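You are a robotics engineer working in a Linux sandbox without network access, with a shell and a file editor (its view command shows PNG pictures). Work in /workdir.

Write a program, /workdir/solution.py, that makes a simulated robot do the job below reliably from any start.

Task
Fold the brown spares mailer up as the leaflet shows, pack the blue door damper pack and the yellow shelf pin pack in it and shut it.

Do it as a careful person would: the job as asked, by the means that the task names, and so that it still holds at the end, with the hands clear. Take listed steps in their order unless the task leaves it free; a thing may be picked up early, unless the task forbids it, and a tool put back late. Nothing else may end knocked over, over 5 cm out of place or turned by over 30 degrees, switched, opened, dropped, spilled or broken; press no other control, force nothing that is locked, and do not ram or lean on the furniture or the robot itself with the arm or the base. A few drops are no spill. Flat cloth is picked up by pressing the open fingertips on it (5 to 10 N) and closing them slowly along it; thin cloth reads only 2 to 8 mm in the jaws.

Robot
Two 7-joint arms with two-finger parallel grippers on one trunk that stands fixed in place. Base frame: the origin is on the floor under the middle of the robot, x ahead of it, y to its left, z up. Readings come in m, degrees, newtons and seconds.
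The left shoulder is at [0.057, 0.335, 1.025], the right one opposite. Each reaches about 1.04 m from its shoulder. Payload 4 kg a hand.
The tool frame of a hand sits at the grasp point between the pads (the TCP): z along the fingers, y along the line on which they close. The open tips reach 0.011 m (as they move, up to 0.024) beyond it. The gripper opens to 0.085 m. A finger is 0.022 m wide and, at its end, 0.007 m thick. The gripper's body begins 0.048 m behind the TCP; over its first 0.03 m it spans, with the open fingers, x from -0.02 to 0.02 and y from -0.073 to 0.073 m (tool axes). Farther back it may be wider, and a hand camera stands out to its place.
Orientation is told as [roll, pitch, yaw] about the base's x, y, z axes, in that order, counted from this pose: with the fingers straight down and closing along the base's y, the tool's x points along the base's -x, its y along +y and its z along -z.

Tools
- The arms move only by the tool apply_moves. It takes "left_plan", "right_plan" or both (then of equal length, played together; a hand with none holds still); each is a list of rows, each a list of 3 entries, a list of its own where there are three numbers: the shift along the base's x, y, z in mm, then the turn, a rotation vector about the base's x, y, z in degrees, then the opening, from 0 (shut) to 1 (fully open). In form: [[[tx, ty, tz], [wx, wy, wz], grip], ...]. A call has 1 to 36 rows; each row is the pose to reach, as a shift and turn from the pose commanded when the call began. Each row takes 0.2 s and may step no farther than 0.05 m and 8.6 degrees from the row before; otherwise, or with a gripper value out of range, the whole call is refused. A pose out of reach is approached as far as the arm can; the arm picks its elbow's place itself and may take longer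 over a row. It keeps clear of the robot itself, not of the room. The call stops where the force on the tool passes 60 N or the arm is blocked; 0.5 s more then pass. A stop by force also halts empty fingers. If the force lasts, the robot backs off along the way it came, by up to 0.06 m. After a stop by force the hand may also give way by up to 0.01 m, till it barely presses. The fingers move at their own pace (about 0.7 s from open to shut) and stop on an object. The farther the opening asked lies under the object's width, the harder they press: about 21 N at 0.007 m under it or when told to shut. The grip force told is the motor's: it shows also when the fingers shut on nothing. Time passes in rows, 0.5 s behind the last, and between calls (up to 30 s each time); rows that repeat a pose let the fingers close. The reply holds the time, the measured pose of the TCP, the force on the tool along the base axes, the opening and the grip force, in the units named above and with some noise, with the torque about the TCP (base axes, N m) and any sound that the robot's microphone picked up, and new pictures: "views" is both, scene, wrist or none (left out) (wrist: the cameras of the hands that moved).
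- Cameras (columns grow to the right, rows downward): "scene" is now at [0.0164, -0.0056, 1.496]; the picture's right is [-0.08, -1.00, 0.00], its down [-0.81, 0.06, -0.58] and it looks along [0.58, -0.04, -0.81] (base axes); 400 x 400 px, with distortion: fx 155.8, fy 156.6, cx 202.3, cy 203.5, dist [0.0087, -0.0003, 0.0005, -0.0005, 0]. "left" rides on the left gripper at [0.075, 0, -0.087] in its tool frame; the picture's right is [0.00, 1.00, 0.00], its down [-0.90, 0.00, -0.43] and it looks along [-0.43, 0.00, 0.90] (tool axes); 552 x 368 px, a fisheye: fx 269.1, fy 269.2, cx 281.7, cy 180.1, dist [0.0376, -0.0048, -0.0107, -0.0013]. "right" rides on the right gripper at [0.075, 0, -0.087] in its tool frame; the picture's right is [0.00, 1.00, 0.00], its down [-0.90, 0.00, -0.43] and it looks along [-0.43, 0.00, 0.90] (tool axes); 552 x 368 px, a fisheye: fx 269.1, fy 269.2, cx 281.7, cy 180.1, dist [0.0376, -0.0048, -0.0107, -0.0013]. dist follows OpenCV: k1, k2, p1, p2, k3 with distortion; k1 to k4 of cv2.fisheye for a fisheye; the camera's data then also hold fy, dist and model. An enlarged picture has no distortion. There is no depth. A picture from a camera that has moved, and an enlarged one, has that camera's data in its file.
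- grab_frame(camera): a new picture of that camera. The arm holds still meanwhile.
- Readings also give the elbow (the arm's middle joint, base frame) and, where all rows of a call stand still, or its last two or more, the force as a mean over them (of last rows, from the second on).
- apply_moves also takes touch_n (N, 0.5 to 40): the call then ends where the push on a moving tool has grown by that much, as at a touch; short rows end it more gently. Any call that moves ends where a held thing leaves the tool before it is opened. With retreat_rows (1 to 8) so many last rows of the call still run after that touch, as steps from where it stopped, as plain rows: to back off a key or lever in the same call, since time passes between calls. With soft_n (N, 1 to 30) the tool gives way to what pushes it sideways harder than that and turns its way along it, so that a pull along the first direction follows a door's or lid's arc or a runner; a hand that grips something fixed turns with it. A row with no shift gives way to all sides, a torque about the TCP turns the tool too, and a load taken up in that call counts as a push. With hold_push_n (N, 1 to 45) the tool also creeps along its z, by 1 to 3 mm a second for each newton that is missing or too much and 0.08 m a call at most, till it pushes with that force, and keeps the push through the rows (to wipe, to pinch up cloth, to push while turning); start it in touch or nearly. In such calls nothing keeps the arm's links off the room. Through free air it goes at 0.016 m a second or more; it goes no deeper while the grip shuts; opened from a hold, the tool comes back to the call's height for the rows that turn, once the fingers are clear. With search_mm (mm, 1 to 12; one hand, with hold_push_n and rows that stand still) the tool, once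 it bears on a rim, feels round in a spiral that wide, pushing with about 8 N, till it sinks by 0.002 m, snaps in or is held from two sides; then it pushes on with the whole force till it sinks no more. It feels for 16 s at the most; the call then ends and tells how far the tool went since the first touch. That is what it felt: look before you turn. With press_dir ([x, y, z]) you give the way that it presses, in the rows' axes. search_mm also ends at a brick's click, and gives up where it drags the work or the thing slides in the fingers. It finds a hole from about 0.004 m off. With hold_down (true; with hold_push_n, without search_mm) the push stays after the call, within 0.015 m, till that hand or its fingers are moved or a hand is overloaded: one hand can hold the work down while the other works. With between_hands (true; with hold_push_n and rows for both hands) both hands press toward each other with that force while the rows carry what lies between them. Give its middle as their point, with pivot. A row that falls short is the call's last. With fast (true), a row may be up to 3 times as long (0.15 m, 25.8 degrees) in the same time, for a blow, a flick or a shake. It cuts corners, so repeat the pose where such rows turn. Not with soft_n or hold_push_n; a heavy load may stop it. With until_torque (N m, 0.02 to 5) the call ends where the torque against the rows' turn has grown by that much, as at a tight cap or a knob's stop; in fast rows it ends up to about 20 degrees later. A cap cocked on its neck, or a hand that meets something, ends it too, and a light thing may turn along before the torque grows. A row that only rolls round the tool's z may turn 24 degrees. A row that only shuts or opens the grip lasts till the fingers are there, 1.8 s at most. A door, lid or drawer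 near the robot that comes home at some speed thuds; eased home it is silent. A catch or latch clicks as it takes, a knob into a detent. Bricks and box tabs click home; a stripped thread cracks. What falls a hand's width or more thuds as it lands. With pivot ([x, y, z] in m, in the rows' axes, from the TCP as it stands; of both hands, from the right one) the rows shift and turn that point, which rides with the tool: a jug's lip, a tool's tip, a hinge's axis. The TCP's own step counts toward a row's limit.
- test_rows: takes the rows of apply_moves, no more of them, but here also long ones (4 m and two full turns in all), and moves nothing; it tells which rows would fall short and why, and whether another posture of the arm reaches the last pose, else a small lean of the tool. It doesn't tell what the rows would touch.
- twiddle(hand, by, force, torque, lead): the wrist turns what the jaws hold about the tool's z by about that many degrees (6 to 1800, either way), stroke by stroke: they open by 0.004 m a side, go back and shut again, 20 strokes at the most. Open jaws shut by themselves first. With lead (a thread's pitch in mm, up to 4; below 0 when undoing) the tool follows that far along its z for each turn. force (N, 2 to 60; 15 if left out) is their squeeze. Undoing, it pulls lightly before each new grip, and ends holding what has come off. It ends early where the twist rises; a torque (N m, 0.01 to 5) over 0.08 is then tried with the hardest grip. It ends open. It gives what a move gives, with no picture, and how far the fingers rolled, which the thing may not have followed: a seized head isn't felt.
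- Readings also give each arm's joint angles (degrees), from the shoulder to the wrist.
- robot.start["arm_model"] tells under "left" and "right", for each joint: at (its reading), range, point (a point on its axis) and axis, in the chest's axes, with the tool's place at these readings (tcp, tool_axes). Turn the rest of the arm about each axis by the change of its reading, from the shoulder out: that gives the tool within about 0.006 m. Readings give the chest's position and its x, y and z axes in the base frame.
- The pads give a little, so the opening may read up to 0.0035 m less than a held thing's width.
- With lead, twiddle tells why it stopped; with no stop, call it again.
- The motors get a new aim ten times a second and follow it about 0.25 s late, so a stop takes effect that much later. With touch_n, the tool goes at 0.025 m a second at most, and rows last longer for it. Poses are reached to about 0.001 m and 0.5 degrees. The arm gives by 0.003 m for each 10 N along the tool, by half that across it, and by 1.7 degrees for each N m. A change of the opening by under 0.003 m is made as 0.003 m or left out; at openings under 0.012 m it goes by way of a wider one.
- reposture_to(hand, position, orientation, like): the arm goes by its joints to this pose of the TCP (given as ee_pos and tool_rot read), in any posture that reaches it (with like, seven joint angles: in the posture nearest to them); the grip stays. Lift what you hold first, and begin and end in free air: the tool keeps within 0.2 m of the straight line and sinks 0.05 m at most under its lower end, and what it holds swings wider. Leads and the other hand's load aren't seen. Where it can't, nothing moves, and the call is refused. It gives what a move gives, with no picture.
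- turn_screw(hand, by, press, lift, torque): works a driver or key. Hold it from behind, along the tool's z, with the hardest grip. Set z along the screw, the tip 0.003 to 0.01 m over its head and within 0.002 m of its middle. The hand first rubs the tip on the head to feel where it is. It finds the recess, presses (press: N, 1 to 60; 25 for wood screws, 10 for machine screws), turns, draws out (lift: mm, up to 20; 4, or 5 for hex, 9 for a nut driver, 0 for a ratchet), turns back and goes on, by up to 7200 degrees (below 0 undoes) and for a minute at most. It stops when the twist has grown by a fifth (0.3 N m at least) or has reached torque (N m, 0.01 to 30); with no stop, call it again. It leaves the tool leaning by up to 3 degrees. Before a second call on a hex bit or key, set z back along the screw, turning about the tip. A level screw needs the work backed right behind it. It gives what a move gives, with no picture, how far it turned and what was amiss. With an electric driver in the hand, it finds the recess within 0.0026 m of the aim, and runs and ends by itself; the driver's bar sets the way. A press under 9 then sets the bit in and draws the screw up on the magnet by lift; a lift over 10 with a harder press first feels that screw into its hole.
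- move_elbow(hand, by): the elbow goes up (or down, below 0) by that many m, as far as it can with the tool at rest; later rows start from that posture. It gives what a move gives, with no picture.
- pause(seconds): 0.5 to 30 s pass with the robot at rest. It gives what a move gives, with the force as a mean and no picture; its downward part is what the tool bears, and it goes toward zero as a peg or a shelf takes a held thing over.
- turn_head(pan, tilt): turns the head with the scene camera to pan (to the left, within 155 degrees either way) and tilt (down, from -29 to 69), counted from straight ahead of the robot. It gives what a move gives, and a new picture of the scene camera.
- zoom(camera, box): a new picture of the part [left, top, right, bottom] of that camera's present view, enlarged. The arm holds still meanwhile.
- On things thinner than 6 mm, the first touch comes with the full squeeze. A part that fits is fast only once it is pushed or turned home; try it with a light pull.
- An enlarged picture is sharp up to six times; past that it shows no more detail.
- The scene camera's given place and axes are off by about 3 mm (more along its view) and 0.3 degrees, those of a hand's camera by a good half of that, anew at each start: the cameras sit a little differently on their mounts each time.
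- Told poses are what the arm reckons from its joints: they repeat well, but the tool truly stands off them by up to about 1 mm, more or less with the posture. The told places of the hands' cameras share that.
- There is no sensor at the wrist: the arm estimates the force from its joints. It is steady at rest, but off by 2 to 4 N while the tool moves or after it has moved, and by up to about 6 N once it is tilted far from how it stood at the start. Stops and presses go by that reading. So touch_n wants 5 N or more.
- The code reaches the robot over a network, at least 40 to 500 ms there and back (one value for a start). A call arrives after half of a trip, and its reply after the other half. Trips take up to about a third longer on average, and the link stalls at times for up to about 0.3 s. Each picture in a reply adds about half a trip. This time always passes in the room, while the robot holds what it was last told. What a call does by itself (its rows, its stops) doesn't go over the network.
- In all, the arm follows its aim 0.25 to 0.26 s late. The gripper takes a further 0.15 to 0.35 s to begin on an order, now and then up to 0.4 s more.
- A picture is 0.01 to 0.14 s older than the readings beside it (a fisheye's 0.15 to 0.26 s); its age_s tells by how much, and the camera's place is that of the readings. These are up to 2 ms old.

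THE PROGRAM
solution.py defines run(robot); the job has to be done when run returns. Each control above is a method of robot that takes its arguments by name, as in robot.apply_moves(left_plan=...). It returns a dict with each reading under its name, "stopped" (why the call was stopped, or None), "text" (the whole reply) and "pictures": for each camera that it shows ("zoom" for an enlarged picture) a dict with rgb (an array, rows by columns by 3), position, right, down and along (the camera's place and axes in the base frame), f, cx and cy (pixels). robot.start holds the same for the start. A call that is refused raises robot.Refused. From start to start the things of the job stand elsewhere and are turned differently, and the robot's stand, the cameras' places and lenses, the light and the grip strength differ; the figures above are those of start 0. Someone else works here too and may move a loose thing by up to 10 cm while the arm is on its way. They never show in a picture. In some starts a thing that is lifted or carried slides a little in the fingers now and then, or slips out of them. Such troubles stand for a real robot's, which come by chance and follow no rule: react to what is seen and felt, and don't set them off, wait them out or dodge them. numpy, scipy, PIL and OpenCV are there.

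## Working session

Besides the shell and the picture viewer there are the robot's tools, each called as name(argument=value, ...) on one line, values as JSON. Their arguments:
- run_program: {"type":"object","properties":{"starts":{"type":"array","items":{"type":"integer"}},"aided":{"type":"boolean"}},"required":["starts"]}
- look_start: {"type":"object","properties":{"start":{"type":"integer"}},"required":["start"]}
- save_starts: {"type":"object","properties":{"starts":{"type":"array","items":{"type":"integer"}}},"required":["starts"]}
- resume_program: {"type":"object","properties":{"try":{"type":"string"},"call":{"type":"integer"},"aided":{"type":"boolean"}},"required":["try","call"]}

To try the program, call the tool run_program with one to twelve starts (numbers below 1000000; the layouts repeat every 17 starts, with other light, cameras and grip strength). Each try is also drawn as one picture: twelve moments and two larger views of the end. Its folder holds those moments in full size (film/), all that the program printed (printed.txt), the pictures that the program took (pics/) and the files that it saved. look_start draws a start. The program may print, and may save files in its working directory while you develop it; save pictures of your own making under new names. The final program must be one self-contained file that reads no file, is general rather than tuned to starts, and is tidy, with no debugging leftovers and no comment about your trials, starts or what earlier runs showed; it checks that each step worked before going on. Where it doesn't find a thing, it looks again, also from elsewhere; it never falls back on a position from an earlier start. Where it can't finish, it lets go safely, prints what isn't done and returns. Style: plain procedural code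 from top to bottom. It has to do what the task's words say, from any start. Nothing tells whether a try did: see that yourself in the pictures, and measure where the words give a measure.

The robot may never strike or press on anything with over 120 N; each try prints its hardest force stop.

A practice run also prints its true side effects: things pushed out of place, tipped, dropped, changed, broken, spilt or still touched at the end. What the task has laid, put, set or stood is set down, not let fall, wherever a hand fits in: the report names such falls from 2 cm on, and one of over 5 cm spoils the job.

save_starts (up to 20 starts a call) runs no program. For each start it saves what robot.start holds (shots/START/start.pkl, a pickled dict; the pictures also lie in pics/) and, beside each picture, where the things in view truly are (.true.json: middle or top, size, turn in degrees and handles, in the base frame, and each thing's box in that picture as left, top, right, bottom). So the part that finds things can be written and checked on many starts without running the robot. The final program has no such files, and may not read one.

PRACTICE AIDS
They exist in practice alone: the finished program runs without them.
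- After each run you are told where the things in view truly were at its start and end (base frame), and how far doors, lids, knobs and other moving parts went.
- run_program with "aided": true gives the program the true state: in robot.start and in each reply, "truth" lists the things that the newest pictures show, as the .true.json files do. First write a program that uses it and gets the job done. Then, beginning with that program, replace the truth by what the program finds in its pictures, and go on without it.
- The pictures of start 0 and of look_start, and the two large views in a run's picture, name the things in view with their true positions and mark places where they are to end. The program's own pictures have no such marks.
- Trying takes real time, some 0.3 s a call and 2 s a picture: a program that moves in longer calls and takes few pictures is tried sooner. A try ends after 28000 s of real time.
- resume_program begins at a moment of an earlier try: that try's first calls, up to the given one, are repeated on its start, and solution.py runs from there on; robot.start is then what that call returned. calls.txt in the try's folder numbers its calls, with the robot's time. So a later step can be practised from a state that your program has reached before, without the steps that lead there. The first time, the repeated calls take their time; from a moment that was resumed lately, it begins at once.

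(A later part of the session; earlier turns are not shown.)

View /workdir/pics/ortho.png

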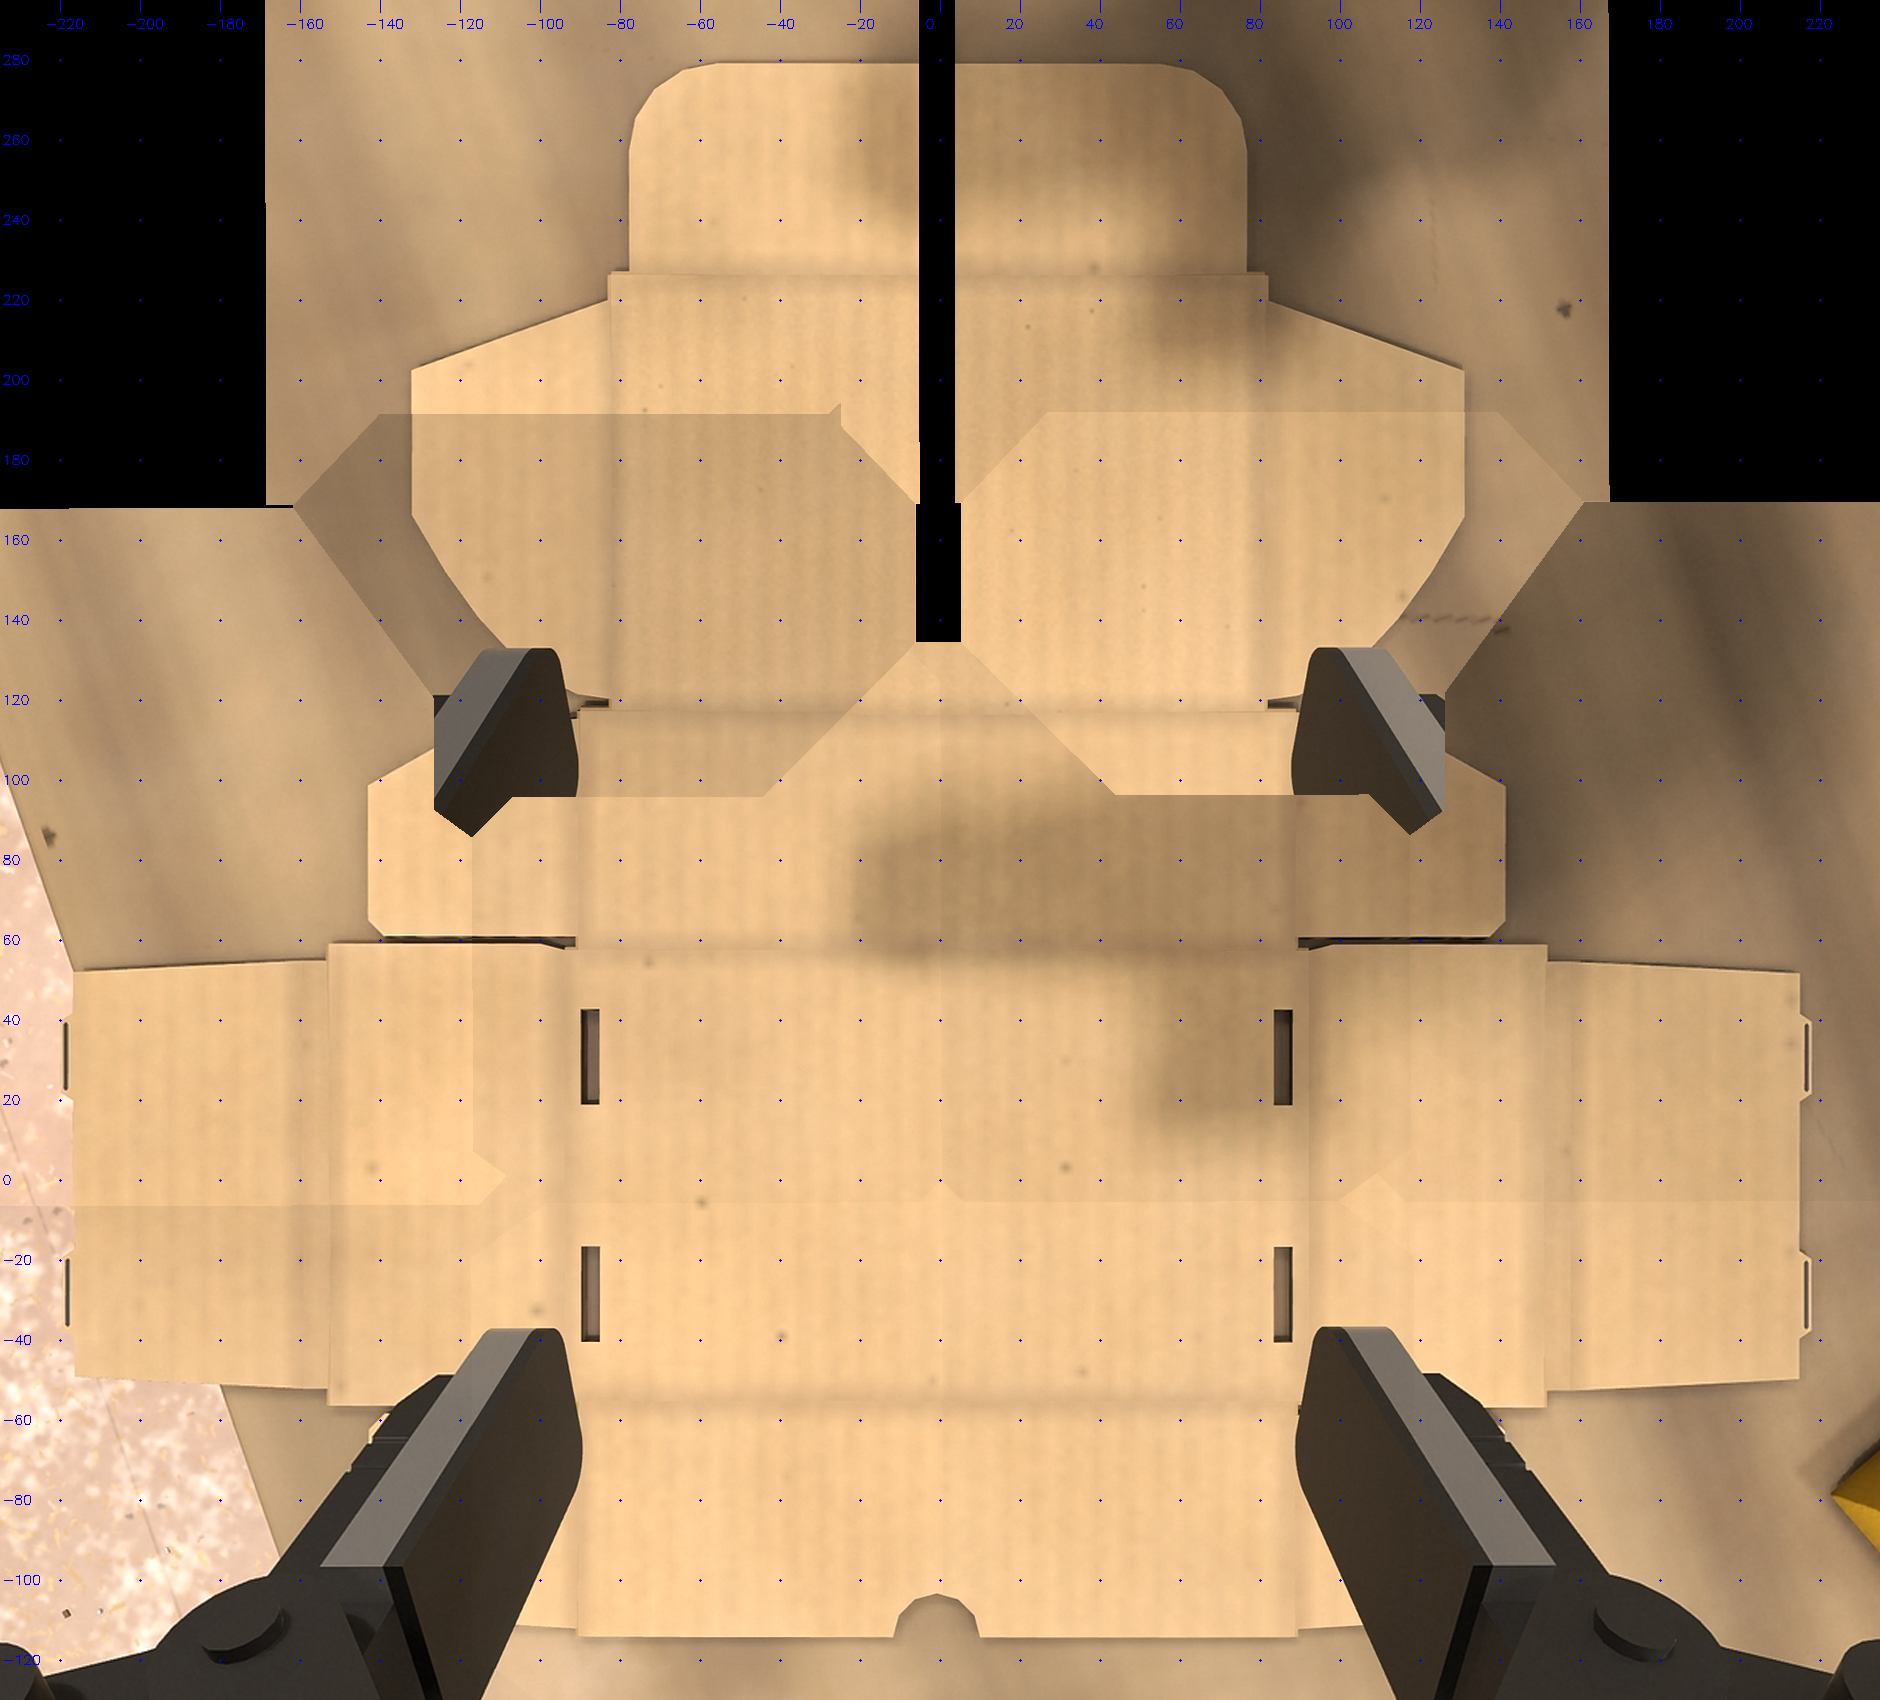

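```bash
cd /workdir
cat > xlib.py <<'E'
import numpy as np, cv2, pickle, time
from scipy.spatial.transform import Rotation as Rot
np.set_printoptions(precision=1,suppress=True,linewidth=200)
R0=np.diag([-1.,1,-1])
S={}
def unit(v):
    v=np.array(v,float); return v/np.linalg.norm(v)
def rot(axis,deg): return Rot.from_rotvec(unit(axis)*np.radians(deg)).as_matrix()
def project(p,X):
    d=np.asarray(X,float)-p['position']; x=d@p['right']; y=d@p['down']; z=d@p['along']
    fy=p.get('fy',p['f'])
    if p.get('model')=='fisheye':
        r=np.hypot(x,y)+1e-12; t=np.arctan2(r,z); k=p['dist']
        td=t*(1+k[0]*t**2+k[1]*t**4+k[2]*t**6+k[3]*t**8); a=td*x/r; b=td*y/r
    else:
        z=np.maximum(z,1e-6); a=x/z; b=y/z
    return np.stack([p['cx']+p['f']*a,p['cy']+fy*b],-1)
def take(r):
    S['r']=r
    for c,p in r.get('pictures',{}).items(): S['pic_'+c]=p
    for t in r.get('truth',[]) or []:
        S['T'][t['name'].replace('brown spares mailer ','')]=t
    return r
def meas(h):
    r=S['r']; return np.array(r[h+'_ee_pos'])*1000, Rot.from_euler('xyz',r[h+'_tool_rot'],degrees=True).as_matrix()@R0
def sync(h): S['cmd'][h]=meas(h)
def init(robot):
    S.clear(); S['robot']=robot; S['T']={}; take(robot.start); S['cmd']={}; S['g']={}
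    for h in ('left','right'):
        sync(h); S['g'][h]=min(1,S['r'][h+'_gripper_width']/0.085)
def setbox(c=None,yaw=None):
    m=S['T'].get('brown spares mailer')
    if c is None: c=np.array(m['centre'][:2])*1000; yaw=m['yaw']
    S['c']=np.array([c[0],c[1],730.]); S['B']=rot([0,0,1],yaw)
def tipl(g):
    w=g*85.; s=np.clip((w/2+12.7-5.0)/57.15,0,1)
    return 24-57.15*(np.sqrt(1-(7.7/57.15)**2)-np.sqrt(1-s*s))*13/29.3
def frame(z,x):
    z=unit(z); x=np.array(x,float); x=unit(x-z*(x@z)); return np.array([x,np.cross(z,x),z]).T
def BP(tip,z,x,g,off=(0,0,0)):
    """pose from the tip's place, finger direction and camera side in the box frame"""
    R=S['B']@frame(z,x); return (S['c']+S['B']@np.array(tip,float)-R@(np.array(off,float)+[0,0,tipl(g)]),R,g)
def tipof(h):
    p,R=meas(h); return S['B'].T@(p+R[:,2]*tipl(S['g'][h])-S['c'])
def force(h): return S['B'].T@np.array(S['r'][h+'_contact_force'])
def go(left=None,right=None,step=40.,turn=8.,settle=0,**kw):
    W={h:w for h,w in (('left',left),('right',right)) if w is not None}
    n=max(len(w) for w in W.values())
    cur={h:S['cmd'][h]+(S['g'][h],) for h in W}; rows={h:[] for h in W}
    for i in range(n):
        nx={h:W[h][min(i,len(W[h])-1)] for h in W}
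        rv={h:Rot.from_matrix(nx[h][1]@cur[h][1].T).as_rotvec() for h in W}
        k=max(1,int(np.ceil(max(max(np.linalg.norm(nx[h][0]-cur[h][0])/step,np.degrees(np.linalg.norm(rv[h]))/turn) for h in W)-1e-6)))
        for h in W:
            for j in range(1,k+1):
                rows[h].append((cur[h][0]+(nx[h][0]-cur[h][0])*j/k,Rot.from_rotvec(rv[h]*j/k).as_matrix()@cur[h][1],nx[h][2]))
        cur=nx
    for h in W: rows[h]+=[rows[h][-1]]*settle
    N=len(rows[h])
    for a in range(0,N,36):
        plans={}
        for h in W:
            p0,Q=S['cmd'][h]
            plans[h+'_plan']=[[(p-p0).tolist(),Rot.from_matrix(R@Q.T).as_rotvec(degrees=True).tolist(),float(g)] for p,R,g in rows[h][a:a+36]]
        r=take(S['robot'].apply_moves(**plans,**kw))
        for h in W:
            p,R,g=rows[h][a:a+36][-1]; S['cmd'][h]=(p,R); S['g'][h]=g
        extra=r['text'].split('clock')[0].strip()+' '+' '.join(l for l in r['text'].split('\n') if not l.startswith(('left_','right_','chest','head','clock')))
        if r['stopped'] or 'hold_push_n' in kw:
            for h in W: sync(h)
        if S.get('v',1) and (r['stopped'] or extra.strip()): print('   >',r['stopped'] and 'STOP',extra.strip()[:300])
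        if r['stopped']: return r
    return r
def repost(h,pose,like=None):
    kw={} if like is None else {'like':like}
    r=take(S['robot'].reposture_to(hand=h,position=list(pose[0]/1000),orientation=list(Rot.from_matrix(pose[1]@R0.T).as_euler('xyz',degrees=True)),**kw)); S['cmd'][h]=pose[:2]
    return r
def snap(at=(0,0,30),size=200,cam='scene'):
    p=S['pic_'+cam]; X=(S['c']+S['B']@np.array(at,float))/1000
    u,v=project(p,X); w=p['f']*size/1000/np.linalg.norm(X-p['position'])
    r=S['robot'].zoom(camera=cam,box=[float(u-w),float(v-w),float(u+w),float(v+w)])
    for t in r.get('truth',[]) or []: S['T'][t['name'].replace('brown spares mailer ','')]=t
    S['seen']=[t['name'].replace('brown spares mailer ','') for t in r.get('truth',[]) or []]
    return r['pictures']['zoom']
def short(n): return ''.join(w[0] for w in n.split()).upper() if n!='lid' else 'lid'
def angles():
    T={t['name'].replace('brown spares mailer ','') :t for t in S['r'].get('truth',[]) or []}
    return ' '.join(f"{short(n)}={t['now']:.0f}" for n,t in sorted(T.items()) if 'now' in t and abs(t['now'])>0.6)
def rep(tag,*hs):
    m=S['T'].get('brown spares mailer',{})
    print(tag,f"t={S['r']['clock']:.0f}",*[f"{h[0]}:{tipof(h)} F{force(h)}" for h in hs],angles(),m.get('centre'),m.get('yaw'),m.get('tilt'))
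E
cat > e1.py <<'E'
def run(robot):
    init(robot); setbox()
    t0=time.time()
    print([tipl(g) for g in (0,.25,.5,.75,1)])
    zl=[0,-np.sin(np.radians(20)),-np.cos(np.radians(20))]
    repost('left',BP([0,40,150],zl,[0,1,0],1)); print(S['r']['left_joint angles'])
    repost('right',BP([0,-140,150],[0,0,-1],[0,-1,0],1)); print(S['r']['right_joint angles'])
    go(left=[BP([0,40,20],zl,[0,1,0],1)],right=[BP([0,-140,20],[0,0,-1],[0,-1,0],1)],settle=2); rep('above','left','right')
    go(left=[BP([0,40,-10],zl,[0,1,0],1)],step=2,touch_n=8); rep('ltouch','left')
    go(right=[BP([0,-140,-10],[0,0,-1],[0,-1,0],1)],step=2,touch_n=5); rep('rtouch','right')
    print(S['r']['text'])
    z=tipof('right')[2]
    for dz in (1,2,3):
        go(right=[BP([0,-140,z+dz],[0,0,-1],[0,-1,0],1)],settle=2); rep('up','right')
    snap((0,-50,30))
    take(robot.grab_frame(camera='right'))
    print(time.time()-t0)
E
cat xlib.py e1.py > solution.py
cat > sheet.py <<'E'
import sys,glob,os
from PIL import Image, ImageDraw
def main():
    run=sys.argv[1]
    d=sorted(glob.glob('/workdir/runs/*'))[-1] if run=='last' else glob.glob(f'/workdir/runs/{run}*')[0]
    pat=sys.argv[2] if len(sys.argv)>2 else '*'
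    sz=int(sys.argv[3]) if len(sys.argv)>3 else 400
    cols=int(sys.argv[4]) if len(sys.argv)>4 else 4
    fs=[f for f in sorted(glob.glob(d+f'/pics/{pat}.png')) if not os.path.basename(f).startswith('000')]
    if len(sys.argv)>5: fs=eval('fs['+sys.argv[5]+']') if ':' in sys.argv[5] else [fs[int(i)] for i in sys.argv[5].split(',')]
    rows=(len(fs)+cols-1)//cols
    W=Image.new('RGB',(sz*min(cols,len(fs)),sz*rows))
    for i,f in enumerate(fs):
        im=Image.open(f); k=sz/max(im.size); im=im.resize((int(im.size[0]*k),int(im.size[1]*k)),Image.LANCZOS)
        ImageDraw.Draw(im).text((3,3),os.path.basename(f)[:-4],fill=(255,255,0))
        W.paste(im,((i%cols)*sz,(i//cols)*sz))
    W.save('/workdir/pics/s.png'); print(d,len(fs))
main()
E
```

```text
(no output)
```

run_program(starts=[16], aided=true)

```text
start 16: the program ran to its end; ended at 39 s after 10 calls; force stops 0; side effects: spares box is still touched; picture: runs/005_start16/film.png
truly, at the start (base frame, m): brown spares mailer middle [0.507, -0.06, 0.731], turned 1.0 degrees; blue door damper pack middle [0.81, -0.031, 0.738], turned -29.0 degrees; brown spares mailer inside top [0.507, -0.056, 0.733], turned 1.0 degrees; yellow shelf pin pack middle [0.802, 0.067, 0.738], turned -17.0 degrees; mailer leaflet middle [0.55, 0.333, 0.987], turned 0.0 degrees; brown spares mailer tuck flap middle [0.502, 0.191, 0.731], turned to -0.0 degrees (shut 90.0, open 0.0); brown spares mailer lid middle [0.504, 0.111, 0.731], turned to -0.0 degrees (shut 90.0, open 0.0); brown spares mailer right lid wing middle [0.607, 0.114, 0.731], turned to 0.0 degrees (shut 90.0, open 0.0); brown spares mailer left lid wing middle [0.4, 0.109, 0.731], turned to 0.0 degrees (shut 90.0, open 0.0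); brown spares mailer back wall middle [0.505, 0.027, 0.731], turned to -0.0 degrees (shut 90.0, open 0.0); brown spares mailer front wall middle [0.509, -0.145, 0.731], turned to 0.0 degrees (shut 90.0, open 0.0); brown spares mailer right back ear middle [0.62, 0.027, 0.731], turned to 0.0 degrees (shut 90.0, open 0.0); brown spares mailer left back ear middle [0.391, 0.023, 0.731], turned to 0.0 degrees (shut 90.0, open 0.0); brown spares mailer left front ear middle [0.394, -0.147, 0.731], turned to -0.0 degrees (shut 90.0, open 0.0); brown spares mailer right front ear middle [0.624, -0.142, 0.731], turned to -0.0 degrees (shut 90.0, open 0.0); brown spares mailer left outer wall middle [0.384, -0.062, 0.731], turned to -0.0 degrees (shut 90.0, open 0.0)
truly, at the end (base frame, m): brown spares mailer middle [0.507, -0.06, 0.731], turned 1.0 degrees; blue door damper pack middle [0.81, -0.031, 0.738], turned -29.0 degrees; brown spares mailer inside top [0.507, -0.056, 0.733], turned 1.0 degrees; yellow shelf pin pack middle [0.802, 0.067, 0.738], turned -17.0 degrees; brown spares mailer back wall middle [0.505, 0.027, 0.731], turned to -0.0 degrees (shut 90.0, open 0.0); brown spares mailer front wall middle [0.509, -0.145, 0.731], turned to -0.0 degrees (shut 90.0, open 0.0); brown spares mailer right back ear middle [0.62, 0.027, 0.732], turned to 0.0 degrees (shut 90.0, open 0.0); brown spares mailer left back ear middle [0.391, 0.023, 0.732], turned to 0.0 degrees (shut 90.0, open 0.0); brown spares mailer lid middle [0.504, 0.111, 0.731], turned to 0.0 degrees (shut 90.0, open 0.0); brown spares mailer right front ear middle [0.624, -0.142, 0.732], turned to 0.0 degrees (shut 90.0, open 0.0); brown spares mailer left front ear middle [0.394, -0.147, 0.732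], turned to 0.0 degrees (shut 90.0, open 0.0); brown spares mailer right outer wall middle [0.63, -0.057, 0.732], turned to 0.0 degrees (shut 90.0, open 0.0); brown spares mailer left outer wall middle [0.384, -0.062, 0.732], turned to 0.0 degrees (shut 90.0, open 0.0); brown spares mailer right wall top middle [0.663, -0.057, 0.732], turned to -0.0 degrees (shut 90.0, open 0.0); brown spares mailer left wall top middle [0.351, -0.063, 0.732], turned to -0.0 degrees (shut 90.0, open 0.0); brown spares mailer right lid wing middle [0.607, 0.114, 0.732], turned to 0.0 degrees (shut 90.0, open 0.0)
truly, parts that move: brown spares mailer tuck flap turns from 90 (shut) to 0 (open) degrees: -0 at the start, -0 to -0 on the way, -0 at the end; brown spares mailer lid turns from 90 (shut) to 0 (open) degrees: -0 at the start, -0 to -0 on the way, 0 at the end; brown spares mailer right lid wing turns from 90 (shut) to 0 (open) degrees: 0 at the start, 0 to 0 on the way, 0 at the end; brown spares mailer left lid wing turns from 90 (shut) to 0 (open) degrees: 0 at the start, 0 to 0 on the way, 0 at the end; brown spares mailer back wall turns from 90 (shut) to 0 (open) degrees: -0 at the start, -0 to -0 on the way, -0 at the end; brown spares mailer front wall turns from 90 (shut) to 0 (open) degrees: 0 at the start, 0 to 0 on the way, -0 at the end; brown spares mailer right back ear turns from 90 (shut) to 0 (open) degrees: 0 at the start, 0 to 0 on the way, 0 at the end; brown spares mailer left back ear turns from 90 (shut) to 0 (open) degrees: 0 at the start, 0 to 0 on the way, 0 at the end
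 np.float64(17.167878728404403), np.float64(10.993614987421918)]
[47.1, 38.5, 30.5, 90.0, -45.6, 56.0, -87.7]
[45.0, 36.1, 45.8, 96.9, -29.5, 59.7, -78.5]
   > None left joints allow a turn about the tool's z of: [340.0, -110.0] right joints allow a turn about the tool's z of: [130.0, -330.0]
above t=27 l:[-0.1 40.  19.6] F[ 0.8  1.4 -0.4] r:[  -0.6 -140.2   20.1] F[ 0.7 -0.   0.4]  [0.507, -0.06, 0.731] 1.0 0
   > STOP left joints allow a turn about the tool's z of: [340.0, -110.0] stopped in row 10 (left hand): the force on the tool changed by as much as was asked; the commanded pose now lies on the row's line, as far along as the tool got
ltouch t=30 l:[ 0.3 39.9  6.3] F[-0.6  2.3  1.8]  [0.507, -0.06, 0.731] 1.0 0
   > STOP right joints allow a turn about the tool's z of: [130.0, -330.0] stopped in row 13 (right hand): the force on the tool changed by as much as was asked; the commanded pose now lies on the row's line, as far along as the tool got
rtouch t=33 r:[  -0.7 -139.8   -0.1] F[0.8 0.1 0.8]  [0.507, -0.06, 0.732] 1.0 0
clock: 33.1
left_ee_pos: [0.5065, -0.0165, 0.7466]
left_tool_rot: [0.0, -20.1, -88.9]
left_contact_force: [-0.4, 2.0, 1.2]
left_ft_torque: [-0.25, 0.04, -0.02]
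left_gripper_width: 0.0852
left_finger_force: 0.7
left_joint angles: [41.8, 51.6, 22.0, 95.1, -59.4, 40.9, -71.9]
left_elbow: [0.3108, 0.114, 1.2841]
right_ee_pos: [0.5087, -0.1998, 0.7409]
right_tool_rot: [0.0, -0.1, 91.0]
right_contact_force: [0.8, 0.1, 0.8]
right_ft_torque: [-0.03, 0.1, 0.03]
right_gripper_width: 0.0852
right_finger_force: 0.6
right_joint angles: [37.9, 49.9, 34.4, 103.4, -42.2, 40.3, -68.5]
right_elbow: [0.3199, -0.1359, 1.293]
right joints allow a turn about the tool's z of: [130.0, -330.0]
chest position: [0.0002, -0.0001, 1.0249]
chest axes: [[1.0, 0.0, 0.0], [0.0, 1.0, 0.0], [0.0, 0.0, 1.0]]
head pan, tilt: [12.0, 54.4]
stopped in row 13 (right hand): the force on the tool changed by as much as was asked; the commanded pose now lies on the row's line, as far along as the tool got
   > None right joints allow a turn about the tool's z of: [130.0, -330.0]
up t=35 r:[  -0.4 -141.     1. ] F[ 1.2  0.6 -0.1]  [0.507, -0.06, 0.731] 1.0 0
   > None right joints allow a turn about the tool's z of: [130.0, -330.0]
up t=36 r:[   0.7 -140.5    2.1] F[1.5 0.9 0.4]  [0.507, -0.06, 0.731] 1.0 0
   > None right joints allow a turn about the tool's z of: [130.0, -330.0]
up t=38 r:[   0.6 -140.6    2.9] F[1.1 1.5 0.3]  [0.507, -0.06, 0.731] 1.0 0
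91.52432823181152
```

```bash
cd /workdir; python3 sheet.py last '*' 600
```

```text
/workdir/runs/005_start16 2
```

View /workdir/pics/s.png

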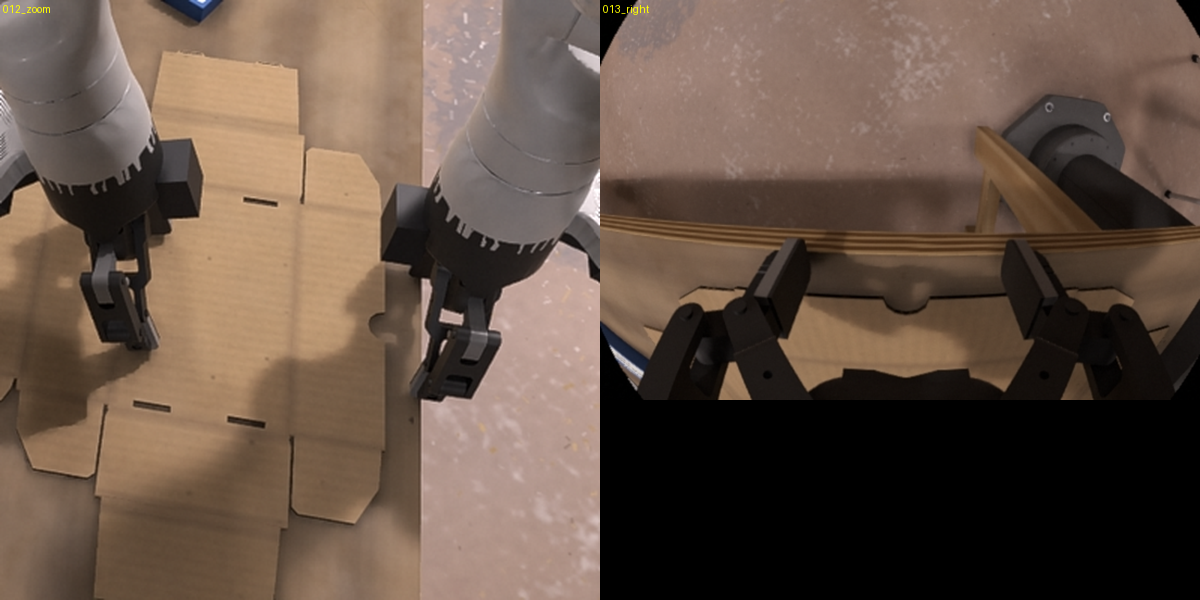

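```bash
cd /workdir; cat runs/005_start16/calls.txt; sed -i "s/if not l.startswith(('left_','right_','chest','head','clock')))/if not l.startswith(('left_','right_','chest','head','clock','left joints','right joints')))/; s/extra.strip()\[:300\]/extra.strip()[:S.get('vl',90)]/" xlib.py
cat > e2.py <<'E'
def run(robot):
    init(robot); setbox([507,-60],1.2)
    t0=time.time()
    take(robot.grab_frame(camera='scene'))
    zl=[0,-np.sin(np.radians(20)),-np.cos(np.radians(20))]
    D=[0,0,-1]; X=[0,-1,0]
    go(left=[BP([0,40,2.5],zl,[0,1,0],1)],right=[BP([0,-130,0.7],D,X,1)],settle=2); rep('hold','left','right')
    for y in (-127,-125,-123,-121):
        go(right=[BP([0,y,0.7],D,X,1)],settle=1); rep('in','left','right')
    for y,z in ((-120.5,4),(-120,8),(-118,14),(-112,20),(-100,26)):
        go(right=[BP([0,y,z],D,X,1)],step=3,settle=1); rep('lift','left','right')
    snap((0,-50,30))
    print(time.time()-t0)
E
cat xlib.py e2.py > solution.py
```

```text
1 12.4 s reposture_to
2 24.7 s reposture_to
3 26.7 s apply_moves
4 29.6 s apply_moves
5 33.1 s apply_moves
6 34.6 s apply_moves
7 36.0 s apply_moves
8 37.5 s apply_moves
9 37.8 s zoom
10 38.3 s grab_frame
```

resume_program(try="005_start16", call=10, aided=true)

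```text
start 16: the program ran to its end; ended at 54 s after 12 calls; force stops 1, the hardest at 60 N; side effects: spares box is still touched; picture: runs/006_start16/film.png
truly, at the start (base frame, m): brown spares mailer middle [0.507, -0.06, 0.731], turned 1.0 degrees; blue door damper pack middle [0.81, -0.031, 0.738], turned -29.0 degrees; brown spares mailer inside top [0.507, -0.056, 0.733], turned 1.0 degrees; yellow shelf pin pack middle [0.802, 0.067, 0.738], turned -17.0 degrees; mailer leaflet middle [0.55, 0.333, 0.987], turned 0.0 degrees; brown spares mailer tuck flap middle [0.502, 0.191, 0.731], turned to -0.0 degrees (shut 90.0, open 0.0); brown spares mailer lid middle [0.504, 0.111, 0.731], turned to -0.0 degrees (shut 90.0, open 0.0); brown spares mailer right lid wing middle [0.607, 0.114, 0.731], turned to 0.0 degrees (shut 90.0, open 0.0); brown spares mailer left lid wing middle [0.4, 0.109, 0.731], turned to 0.0 degrees (shut 90.0, open 0.0); brown spares mailer back wall middle [0.505, 0.027, 0.731], turned to -0.0 degrees (shut 90.0, open 0.0); brown spares mailer front wall middle [0.509, -0.145, 0.731], turned to 0.0 degrees (shut 90.0, open 0.0); brown spares mailer right back ear middle [0.62, 0.027, 0.731], turned to 0.0 degrees (shut 90.0, open 0.0); brown spares mailer left back ear middle [0.391, 0.023, 0.731], turned to 0.0 degrees (shut 90.0, open 0.0); brown spares mailer left front ear middle [0.394, -0.147, 0.731], turned to -0.0 degrees (shut 90.0, open 0.0); brown spares mailer right front ear middle [0.624, -0.142, 0.731], turned to -0.0 degrees (shut 90.0, open 0.0); brown spares mailer left outer wall middle [0.384, -0.062, 0.731], turned to -0.0 degrees (shut 90.0, open 0.0)
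truly, at the end (base frame, m): brown spares mailer middle [0.508, -0.05, 0.731], turned 1.0 degrees; blue door damper pack middle [0.81, -0.031, 0.738], turned -29.0 degrees; brown spares mailer inside top [0.508, -0.046, 0.733], turned 1.0 degrees; yellow shelf pin pack middle [0.802, 0.067, 0.738], turned -17.0 degrees; brown spares mailer front wall middle [0.509, -0.136, 0.732], turned to 0.4 degrees (shut 90.0, open 0.0); brown spares mailer back wall middle [0.507, 0.036, 0.732], turned to 0.4 degrees (shut 90.0, open 0.0); brown spares mailer left front ear middle [0.394, -0.137, 0.732], turned to 0.1 degrees (shut 90.0, open 0.0); brown spares mailer right front ear middle [0.624, -0.133, 0.732], turned to 0.2 degrees (shut 90.0, open 0.0); brown spares mailer right back ear middle [0.621, 0.036, 0.732], turned to 0.0 degrees (shut 90.0, open 0.0); brown spares mailer left back ear middle [0.392, 0.033, 0.732], turned to 0.2 degrees (shut 90.0, open 0.0); brown spares mailer right outer wall middle [0.631, -0.049, 0.732], turned to 0.4 degrees (shut 90.0, open 0.0); brown spares mailer left outer wall middle [0.385, -0.052, 0.732], turned to 0.8 degrees (shut 90.0, open 0.0); brown spares mailer lid middle [0.505, 0.12, 0.732], turned to -0.5 degrees (shut 90.0, open 0.0); brown spares mailer right wall top middle [0.664, -0.048, 0.732], turned to -0.0 degrees (shut 90.0, open 0.0); brown spares mailer left wall top middle [0.352, -0.052, 0.732], turned to -0.0 degrees (shut 90.0, open 0.0); brown spares mailer right lid wing middle [0.609, 0.122, 0.732], turned to -0.0 degrees (shut 90.0, open 0.0)
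truly, parts that move: brown spares mailer tuck flap turns from 90 (shut) to 0 (open) degrees: -0 at the start, -0 to -0 on the way, -0 at the end; brown spares mailer lid turns from 90 (shut) to 0 (open) degrees: -0 at the start, -0.5 to -0 on the way, -0.5 at the end; brown spares mailer right lid wing turns from 90 (shut) to 0 (open) degrees: 0 at the start, 0 to 0 on the way, -0 at the end; brown spares mailer left lid wing turns from 90 (shut) to 0 (open) degrees: 0 at the start, 0 to 0.1 on the way, 0.1 at the end; brown spares mailer back wall turns from 90 (shut) to 0 (open) degrees: -0 at the start, -0 to 4.2 on the way, 0.4 at the end; brown spares mailer front wall turns from 90 (shut) to 0 (open) degrees: 0 at the start, 0 to 4.8 on the way, 0.4 at the end; brown spares mailer right back ear turns from 90 (shut) to 0 (open) degrees: 0 at the start, 0 to 0 on the way, 0 at the end; brown spares mailer left back ear turns from 90 (shut) to 0 (open) degrees: 0 at the start, 0 to 0.2 on the way, 0.2 at the end
hold t=40 l:[ 0.9 39.9  6.2] F[-1.9  3.4  7.8] r:[  -0.7 -130.2    0.2] F[ 1.6  0.4 -0.2]  [0.507, -0.06, 0.731] 1.0 0
in t=42 l:[ 0.9 39.8  6.2] F[-1.9  3.5  7.7] r:[  -0.9 -126.8    0.4] F[1.1 0.9 0.5]  [0.507, -0.06, 0.731] 1.0 0
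in t=43 l:[ 0.9 39.9  6.2] F[-1.8  3.5  7.7] r:[  -0.6 -125.9    0.5] F[ 1.  -1.1  1. ]  [0.507, -0.06, 0.731] 1.0 0
in t=44 l:[ 1.2 40.2  6.2] F[-0.8  4.1  7.2] r:[   0.  -125.1    0.8] F[ 0.4 -2.2  1.5]  [0.508, -0.059, 0.731] 1.0 0
in t=46 l:[ 1.3 40.6  6.2] F[-0.7  4.7  7.3] r:[  -0.6 -124.2    0.7] F[ 1.1 -3.3  1.7]  [0.507, -0.058, 0.732] 1.0 0
lift t=47 l:[ 1.3 41.1  6.1] F[-0.8  5.1  7.7] r:[  -0.4 -123.7    2.8] F[ 0.6 -3.8  0.6] FW=1 [0.507, -0.057, 0.732] 1.0 0
lift t=48 l:[ 1.3 41.2  6.3] F[-0.9  5.4  7.9] r:[  -0.3 -123.5    6.9] F[ 0.5 -3.4 -0.4] BW=1 FW=2 [0.507, -0.057, 0.733] 1.0 1
lift t=50 l:[ 1.3 41.5  6.5] F[-1.2  5.9  8.3] r:[  -0.6 -122.7   13.3] F[ 1.3 -6.1 -1.5] BW=3 FW=3 [0.507, -0.057, 0.735] 1.0 3
lift t=52 l:[ 2.3 42.8  6.9] F[-0.6  7.   8.2] r:[  -0.2 -118.1   18.5] F[ 1.  -9.3 -0.8] BW=4 FW=5 LOW=1 ROW=1 [0.508, -0.053, 0.736] 1.0 4
   > STOP stops so far: 1, the hardest at 60 N stopped in row 4 (left hand): the force on the tool p
lift t=54 l:[ 1.1 40.8  6.4] F[-1.4  0.7  0.8] r:[  -0.8 -108.9   21.2] F[-1.5 -0.3  0.6] LOW=1 [0.508, -0.051, 0.731] 1.0 0
77.34664964675903
```

```bash
cd /workdir; cat $(ls -d runs/* | tail -1)/printed.txt | head -5; python3 sheet.py last '*zoom' 500
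```

```text
hold t=40 l:[ 0.9 39.9  6.2] F[-1.9  3.4  7.8] r:[  -0.7 -130.2    0.2] F[ 1.6  0.4 -0.2]  [0.507, -0.06, 0.731] 1.0 0
in t=42 l:[ 0.9 39.8  6.2] F[-1.9  3.5  7.7] r:[  -0.9 -126.8    0.4] F[1.1 0.9 0.5]  [0.507, -0.06, 0.731] 1.0 0
in t=43 l:[ 0.9 39.9  6.2] F[-1.8  3.5  7.7] r:[  -0.6 -125.9    0.5] F[ 1.  -1.1  1. ]  [0.507, -0.06, 0.731] 1.0 0
in t=44 l:[ 1.2 40.2  6.2] F[-0.8  4.1  7.2] r:[   0.  -125.1    0.8] F[ 0.4 -2.2  1.5]  [0.508, -0.059, 0.731] 1.0 0
in t=46 l:[ 1.3 40.6  6.2] F[-0.7  4.7  7.3] r:[  -0.6 -124.2    0.7] F[ 1.1 -3.3  1.7]  [0.507, -0.058, 0.732] 1.0 0
/workdir/runs/006_start16 1
```

View /workdir/pics/s.png

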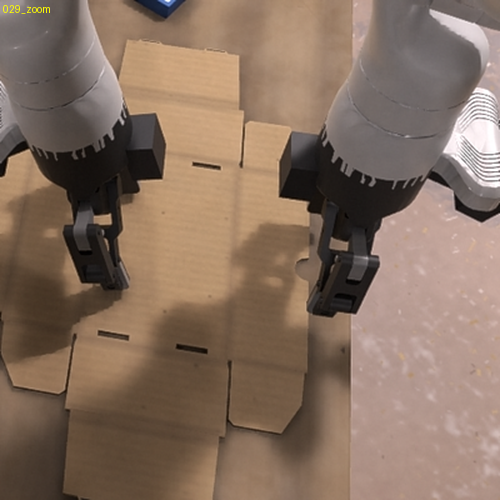

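```bash
cd /workdir; cat > e2.py <<'E'
def run(robot):
    init(robot); setbox([507,-60],1.2); S['vl']=400
    t0=time.time()
    take(robot.grab_frame(camera='scene'))
    a=np.radians(35)
    zl=[0,-np.sin(a),-np.cos(a)]
    D=[0,0,-1]; X=[0,-1,0]; c=(-11,0,0)
    go(left=[BP([0,40,20],zl,[0,1,0],1),BP([0,-48,20],zl,[0,1,0],1,c),BP([0,-48,14],zl,[0,1,0],1,c)],right=[BP([0,-120,0.7],D,X,1,c)])
    go(left=[BP([0,-48,11],zl,[0,1,0],1,c)],right=[BP([0,-120,0.3],D,X,1,c)],step=3,settle=1); rep('hold','left','right')
    def arc(t,r): return [0,-56.4-r*np.cos(np.radians(t)),0.3+r*np.sin(np.radians(t))]
    go(left=[BP([0,-48,9],zl,[0,1,0],1,c)],right=[BP(arc(0,54),D,X,1,c)],step=3,settle=1); rep('in','left','right')
    for t in (4,8,12,20,30,40,50,60):
        go(right=[BP(arc(t,54),D,X,1,c)],step=3,settle=1); rep(f'lift{t}','left','right')
    snap((0,-50,30))
    go(right=[BP(arc(60,64),D,X,1,c)],step=3,settle=1); rep(f'rel','left','right')
    go(right=[BP(arc(30,80),D,X,1,c)],step=10,settle=1); rep(f'rel','left','right')
    take(robot.pause(seconds=5)); rep('wait','left','right')
    snap((0,-50,30))
    print(time.time()-t0)
E
cat xlib.py e2.py > solution.py
```

```text
(no output)
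```

resume_program(try="005_start16", call=10, aided=true)

```text
start 16: the program ran to its end; ended at 69 s after 17 calls; force stops 0; side effects: spares box is still touched; picture: runs/007_start16/film.png
truly, at the start (base frame, m): brown spares mailer middle [0.507, -0.06, 0.731], turned 1.0 degrees; blue door damper pack middle [0.81, -0.031, 0.738], turned -29.0 degrees; brown spares mailer inside top [0.507, -0.056, 0.733], turned 1.0 degrees; yellow shelf pin pack middle [0.802, 0.067, 0.738], turned -17.0 degrees; mailer leaflet middle [0.55, 0.333, 0.987], turned 0.0 degrees; brown spares mailer tuck flap middle [0.502, 0.191, 0.731], turned to -0.0 degrees (shut 90.0, open 0.0); brown spares mailer lid middle [0.504, 0.111, 0.731], turned to -0.0 degrees (shut 90.0, open 0.0); brown spares mailer right lid wing middle [0.607, 0.114, 0.731], turned to 0.0 degrees (shut 90.0, open 0.0); brown spares mailer left lid wing middle [0.4, 0.109, 0.731], turned to 0.0 degrees (shut 90.0, open 0.0); brown spares mailer back wall middle [0.505, 0.027, 0.731], turned to -0.0 degrees (shut 90.0, open 0.0); brown spares mailer front wall middle [0.509, -0.145, 0.731], turned to 0.0 degrees (shut 90.0, open 0.0); brown spares mailer right back ear middle [0.62, 0.027, 0.731], turned to 0.0 degrees (shut 90.0, open 0.0); brown spares mailer left back ear middle [0.391, 0.023, 0.731], turned to 0.0 degrees (shut 90.0, open 0.0); brown spares mailer left front ear middle [0.394, -0.147, 0.731], turned to -0.0 degrees (shut 90.0, open 0.0); brown spares mailer right front ear middle [0.624, -0.142, 0.731], turned to -0.0 degrees (shut 90.0, open 0.0); brown spares mailer left outer wall middle [0.384, -0.062, 0.731], turned to -0.0 degrees (shut 90.0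, open 0.0)
truly, at the end (base frame, m): brown spares mailer middle [0.508, -0.059, 0.731], turned 1.0 degrees; blue door damper pack middle [0.81, -0.031, 0.738], turned -29.0 degrees; brown spares mailer inside top [0.508, -0.055, 0.733], turned 1.0 degrees; yellow shelf pin pack middle [0.802, 0.067, 0.738], turned -17.0 degrees; brown spares mailer front wall middle [0.509, -0.144, 0.732], turned to 0.0 degrees (shut 90.0, open 0.0); brown spares mailer back wall middle [0.506, 0.027, 0.731], turned to -0.0 degrees (shut 90.0, open 0.0); brown spares mailer right front ear middle [0.624, -0.141, 0.732], turned to 0.0 degrees (shut 90.0, open 0.0); brown spares mailer left front ear middle [0.395, -0.146, 0.732], turned to 0.0 degrees (shut 90.0, open 0.0); brown spares mailer right outer wall middle [0.631, -0.056, 0.732], turned to 0.0 degrees (shut 90.0, open 0.0); brown spares mailer left outer wall middle [0.385, -0.061, 0.732], turned to 0.0 degrees (shut 90.0, open 0.0); brown spares mailer right wall top middle [0.664, -0.056, 0.732], turned to -0.0 degrees (shut 90.0, open 0.0); brown spares mailer left wall top middle [0.352, -0.062, 0.732], turned to -0.0 degrees (shut 90.0, open 0.0); brown spares mailer right back ear middle [0.621, 0.028, 0.732], turned to 0.0 degrees (shut 90.0, open 0.0); brown spares mailer left back ear middle [0.391, 0.024, 0.732], turned to 0.0 degrees (shut 90.0, open 0.0); brown spares mailer right inner wall middle [0.696, -0.055, 0.732], turned to -0.0 degrees (shut 90.0, open 0.0); brown spares mailer left inner wall middle [0.32, -0.062, 0.732], turned to -0.0 degrees (shut 90.0, open 0.0)
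truly, parts that move: brown spares mailer tuck flap turns from 90 (shut) to 0 (open) degrees: -0 at the start, -0 to -0 on the way, -0 at the end; brown spares mailer lid turns from 90 (shut) to 0 (open) degrees: -0 at the start, -0 to -0 on the way, 0 at the end; brown spares mailer right lid wing turns from 90 (shut) to 0 (open) degrees: 0 at the start, 0 to 0 on the way, 0 at the end; brown spares mailer left lid wing turns from 90 (shut) to 0 (open) degrees: 0 at the start, 0 to 0 on the way, 0 at the end; brown spares mailer back wall turns from 90 (shut) to 0 (open) degrees: -0 at the start, -0 to -0 on the way, -0 at the end; brown spares mailer front wall turns from 90 (shut) to 0 (open) degrees: 0 at the start, 0 to 9.1 on the way, 0 at the end; brown spares mailer right back ear turns from 90 (shut) to 0 (open) degrees: 0 at the start, 0 to 0 on the way, 0 at the end; brown spares mailer left back ear turns from 90 (shut) to 0 (open) degrees: 0 at the start, 0 to 0 on the way, 0 at the end
hold t=42 l:[  0.2 -39.1   8.6] F[-0.6  2.8  8.3] r:[  -0.9 -130.8    0.6] F[ 1.6  1.2 -0.1]  [0.507, -0.06, 0.731] 1.0 0
in t=44 l:[  0.7 -38.9   8.4] F[-1.6  3.8 11.3] r:[  -0.4 -125.3    0. ] F[ 2.2 -6.4  0.1]  [0.508, -0.059, 0.731] 1.0 0
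lift4 t=46 l:[  0.7 -38.9   8.3] F[-1.7  3.9 11.4] r:[  -0.3 -125.4    2.9] F[ 1.5 -5.9 -1.8] FW=3 [0.508, -0.059, 0.731] 1.0 0
lift8 t=47 l:[  0.7 -38.9   8.3] F[-1.7  3.8 11.7] r:[  -0.5 -125.1    6. ] F[ 0.8 -5.4 -2.4] FW=6 [0.508, -0.059, 0.731] 1.0 0
lift12 t=48 l:[  0.7 -38.9   8.3] F[-1.7  4.  11.6] r:[  -0.4 -124.5    9.5] F[ 1.5 -6.  -2.9] FW=9 [0.508, -0.059, 0.731] 1.0 0
lift20 t=50 l:[  1.  -38.8   8.3] F[-1.   3.1 10.8] r:[  -1.1 -117.6   18.7] F[ 0.6  0.4 -1.3]  [0.508, -0.059, 0.731] 1.0 0
lift30 t=52 l:[  0.9 -38.8   8.3] F[-1.   3.2 10.8] r:[  -0.5 -113.8   27.5] F[ 0.7 -0.3 -0.9]  [0.508, -0.059, 0.731] 1.0 0
lift40 t=54 l:[  0.9 -38.8   8.3] F[-0.9  3.  10.8] r:[  -0.6 -108.7   35.2] F[-1.5 -0.3  0.5]  [0.508, -0.059, 0.731] 1.0 0
lift50 t=56 l:[  0.9 -38.8   8.3] F[-1.   3.1 10.7] r:[  -1.  -101.6   41.8] F[0.5 1.2 0. ]  [0.508, -0.059, 0.731] 1.0 0
lift60 t=58 l:[  0.9 -38.8   8.3] F[-1.   3.2 10.8] r:[ -0.8 -93.7  47.4] F[ 0.6 -0.5  0.1]  [0.508, -0.059, 0.731] 1.0 0
rel t=60 l:[  0.9 -38.8   8.3] F[-0.9  3.2 10.8] r:[ -0.6 -98.7  55.4] F[-0.4  0.6  0.3]  [0.508, -0.059, 0.731] 1.0 0
rel t=62 l:[  0.9 -38.8   8.3] F[-1.   3.1 11. ] r:[  -0.7 -136.1   39.8] F[0.8 1.8 0.1]  [0.508, -0.059, 0.731] 1.0 0
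wait t=68 l:[  0.9 -38.9   8.3] F[-1.   3.1 10.8] r:[  -0.6 -135.9   40. ] F[0.7 1.8 0.1]  [0.508, -0.059, 0.731] 1.0 0
119.08596873283386
```

```bash
cd /workdir; python3 sheet.py last '*zoom' 500
```

```text
/workdir/runs/007_start16 2
```

View /workdir/pics/s.png

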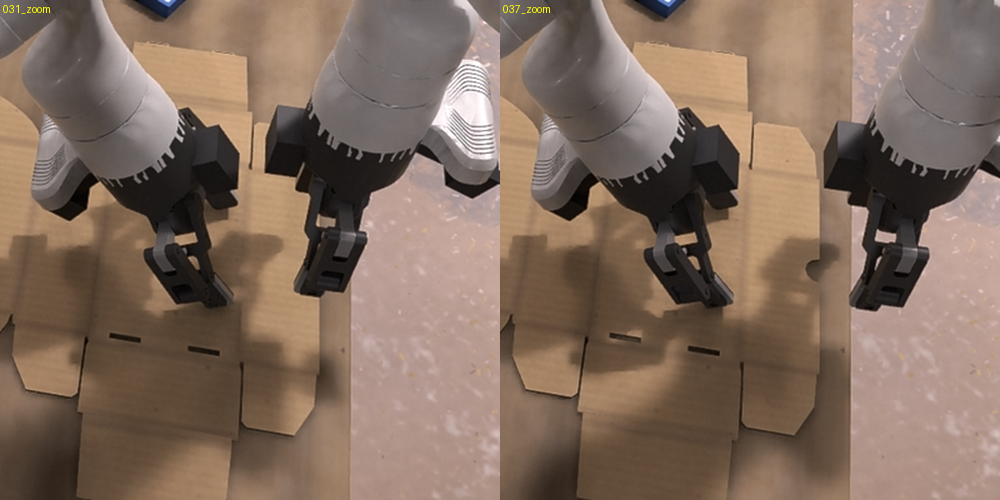

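```bash
cd /workdir; cat > e2.py <<'E'
def run(robot):
    init(robot); setbox([507,-60],1.2); S['vl']=400
    t0=time.time()
    take(robot.grab_frame(camera='scene'))
    a=np.radians(40)
    zl=[0,-np.sin(a),-np.cos(a)]
    D=[0,0,-1]; X=[0,-1,0]; c=(-11,0,0)
    go(left=[BP([0,40,20],zl,[0,1,0],1),BP([0,-44,25],zl,[0,1,0],1,c),BP([0,-44,18],zl,[0,1,0],1,c)],right=[BP([0,-120,0.7],D,X,1,c)])
    go(left=[BP([0,-46,6],zl,[0,1,0],1,c)],right=[BP([0,-120,0.3],D,X,1,c)],step=3,settle=1); rep('hold','left','right')
    def arc(t,r): return [0,-56.4-r*np.cos(np.radians(t)),0.3+r*np.sin(np.radians(t))]
    go(left=[BP([0,-50,6],zl,[0,1,0],1,c)],right=[BP(arc(0,49),D,X,1,c)],step=3,settle=1); rep('in','left','right')
    for t in (10,20,30,40,50,60):
        go(right=[BP(arc(t,49),D,X,1,c)],step=3,settle=1); rep(f'lift{t}','left','right')
    snap((0,-50,30))
    for t in (55,50,45,40,35,30,20):
        go(right=[BP(arc(t,49),D,X,1,c)],step=3,settle=1); rep(f'back{t}','left','right')
    go(right=[BP(arc(20,64),D,X,1,c)],step=3,settle=1); rep(f'rel','left','right')
    go(right=[BP(arc(10,80),D,X,1,c)],step=10,settle=1); rep(f'rel','left','right')
    take(robot.pause(seconds=3)); rep('wait','left','right')
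    print(time.time()-t0)
E
cat xlib.py e2.py > solution.py
```

```text
(no output)
```

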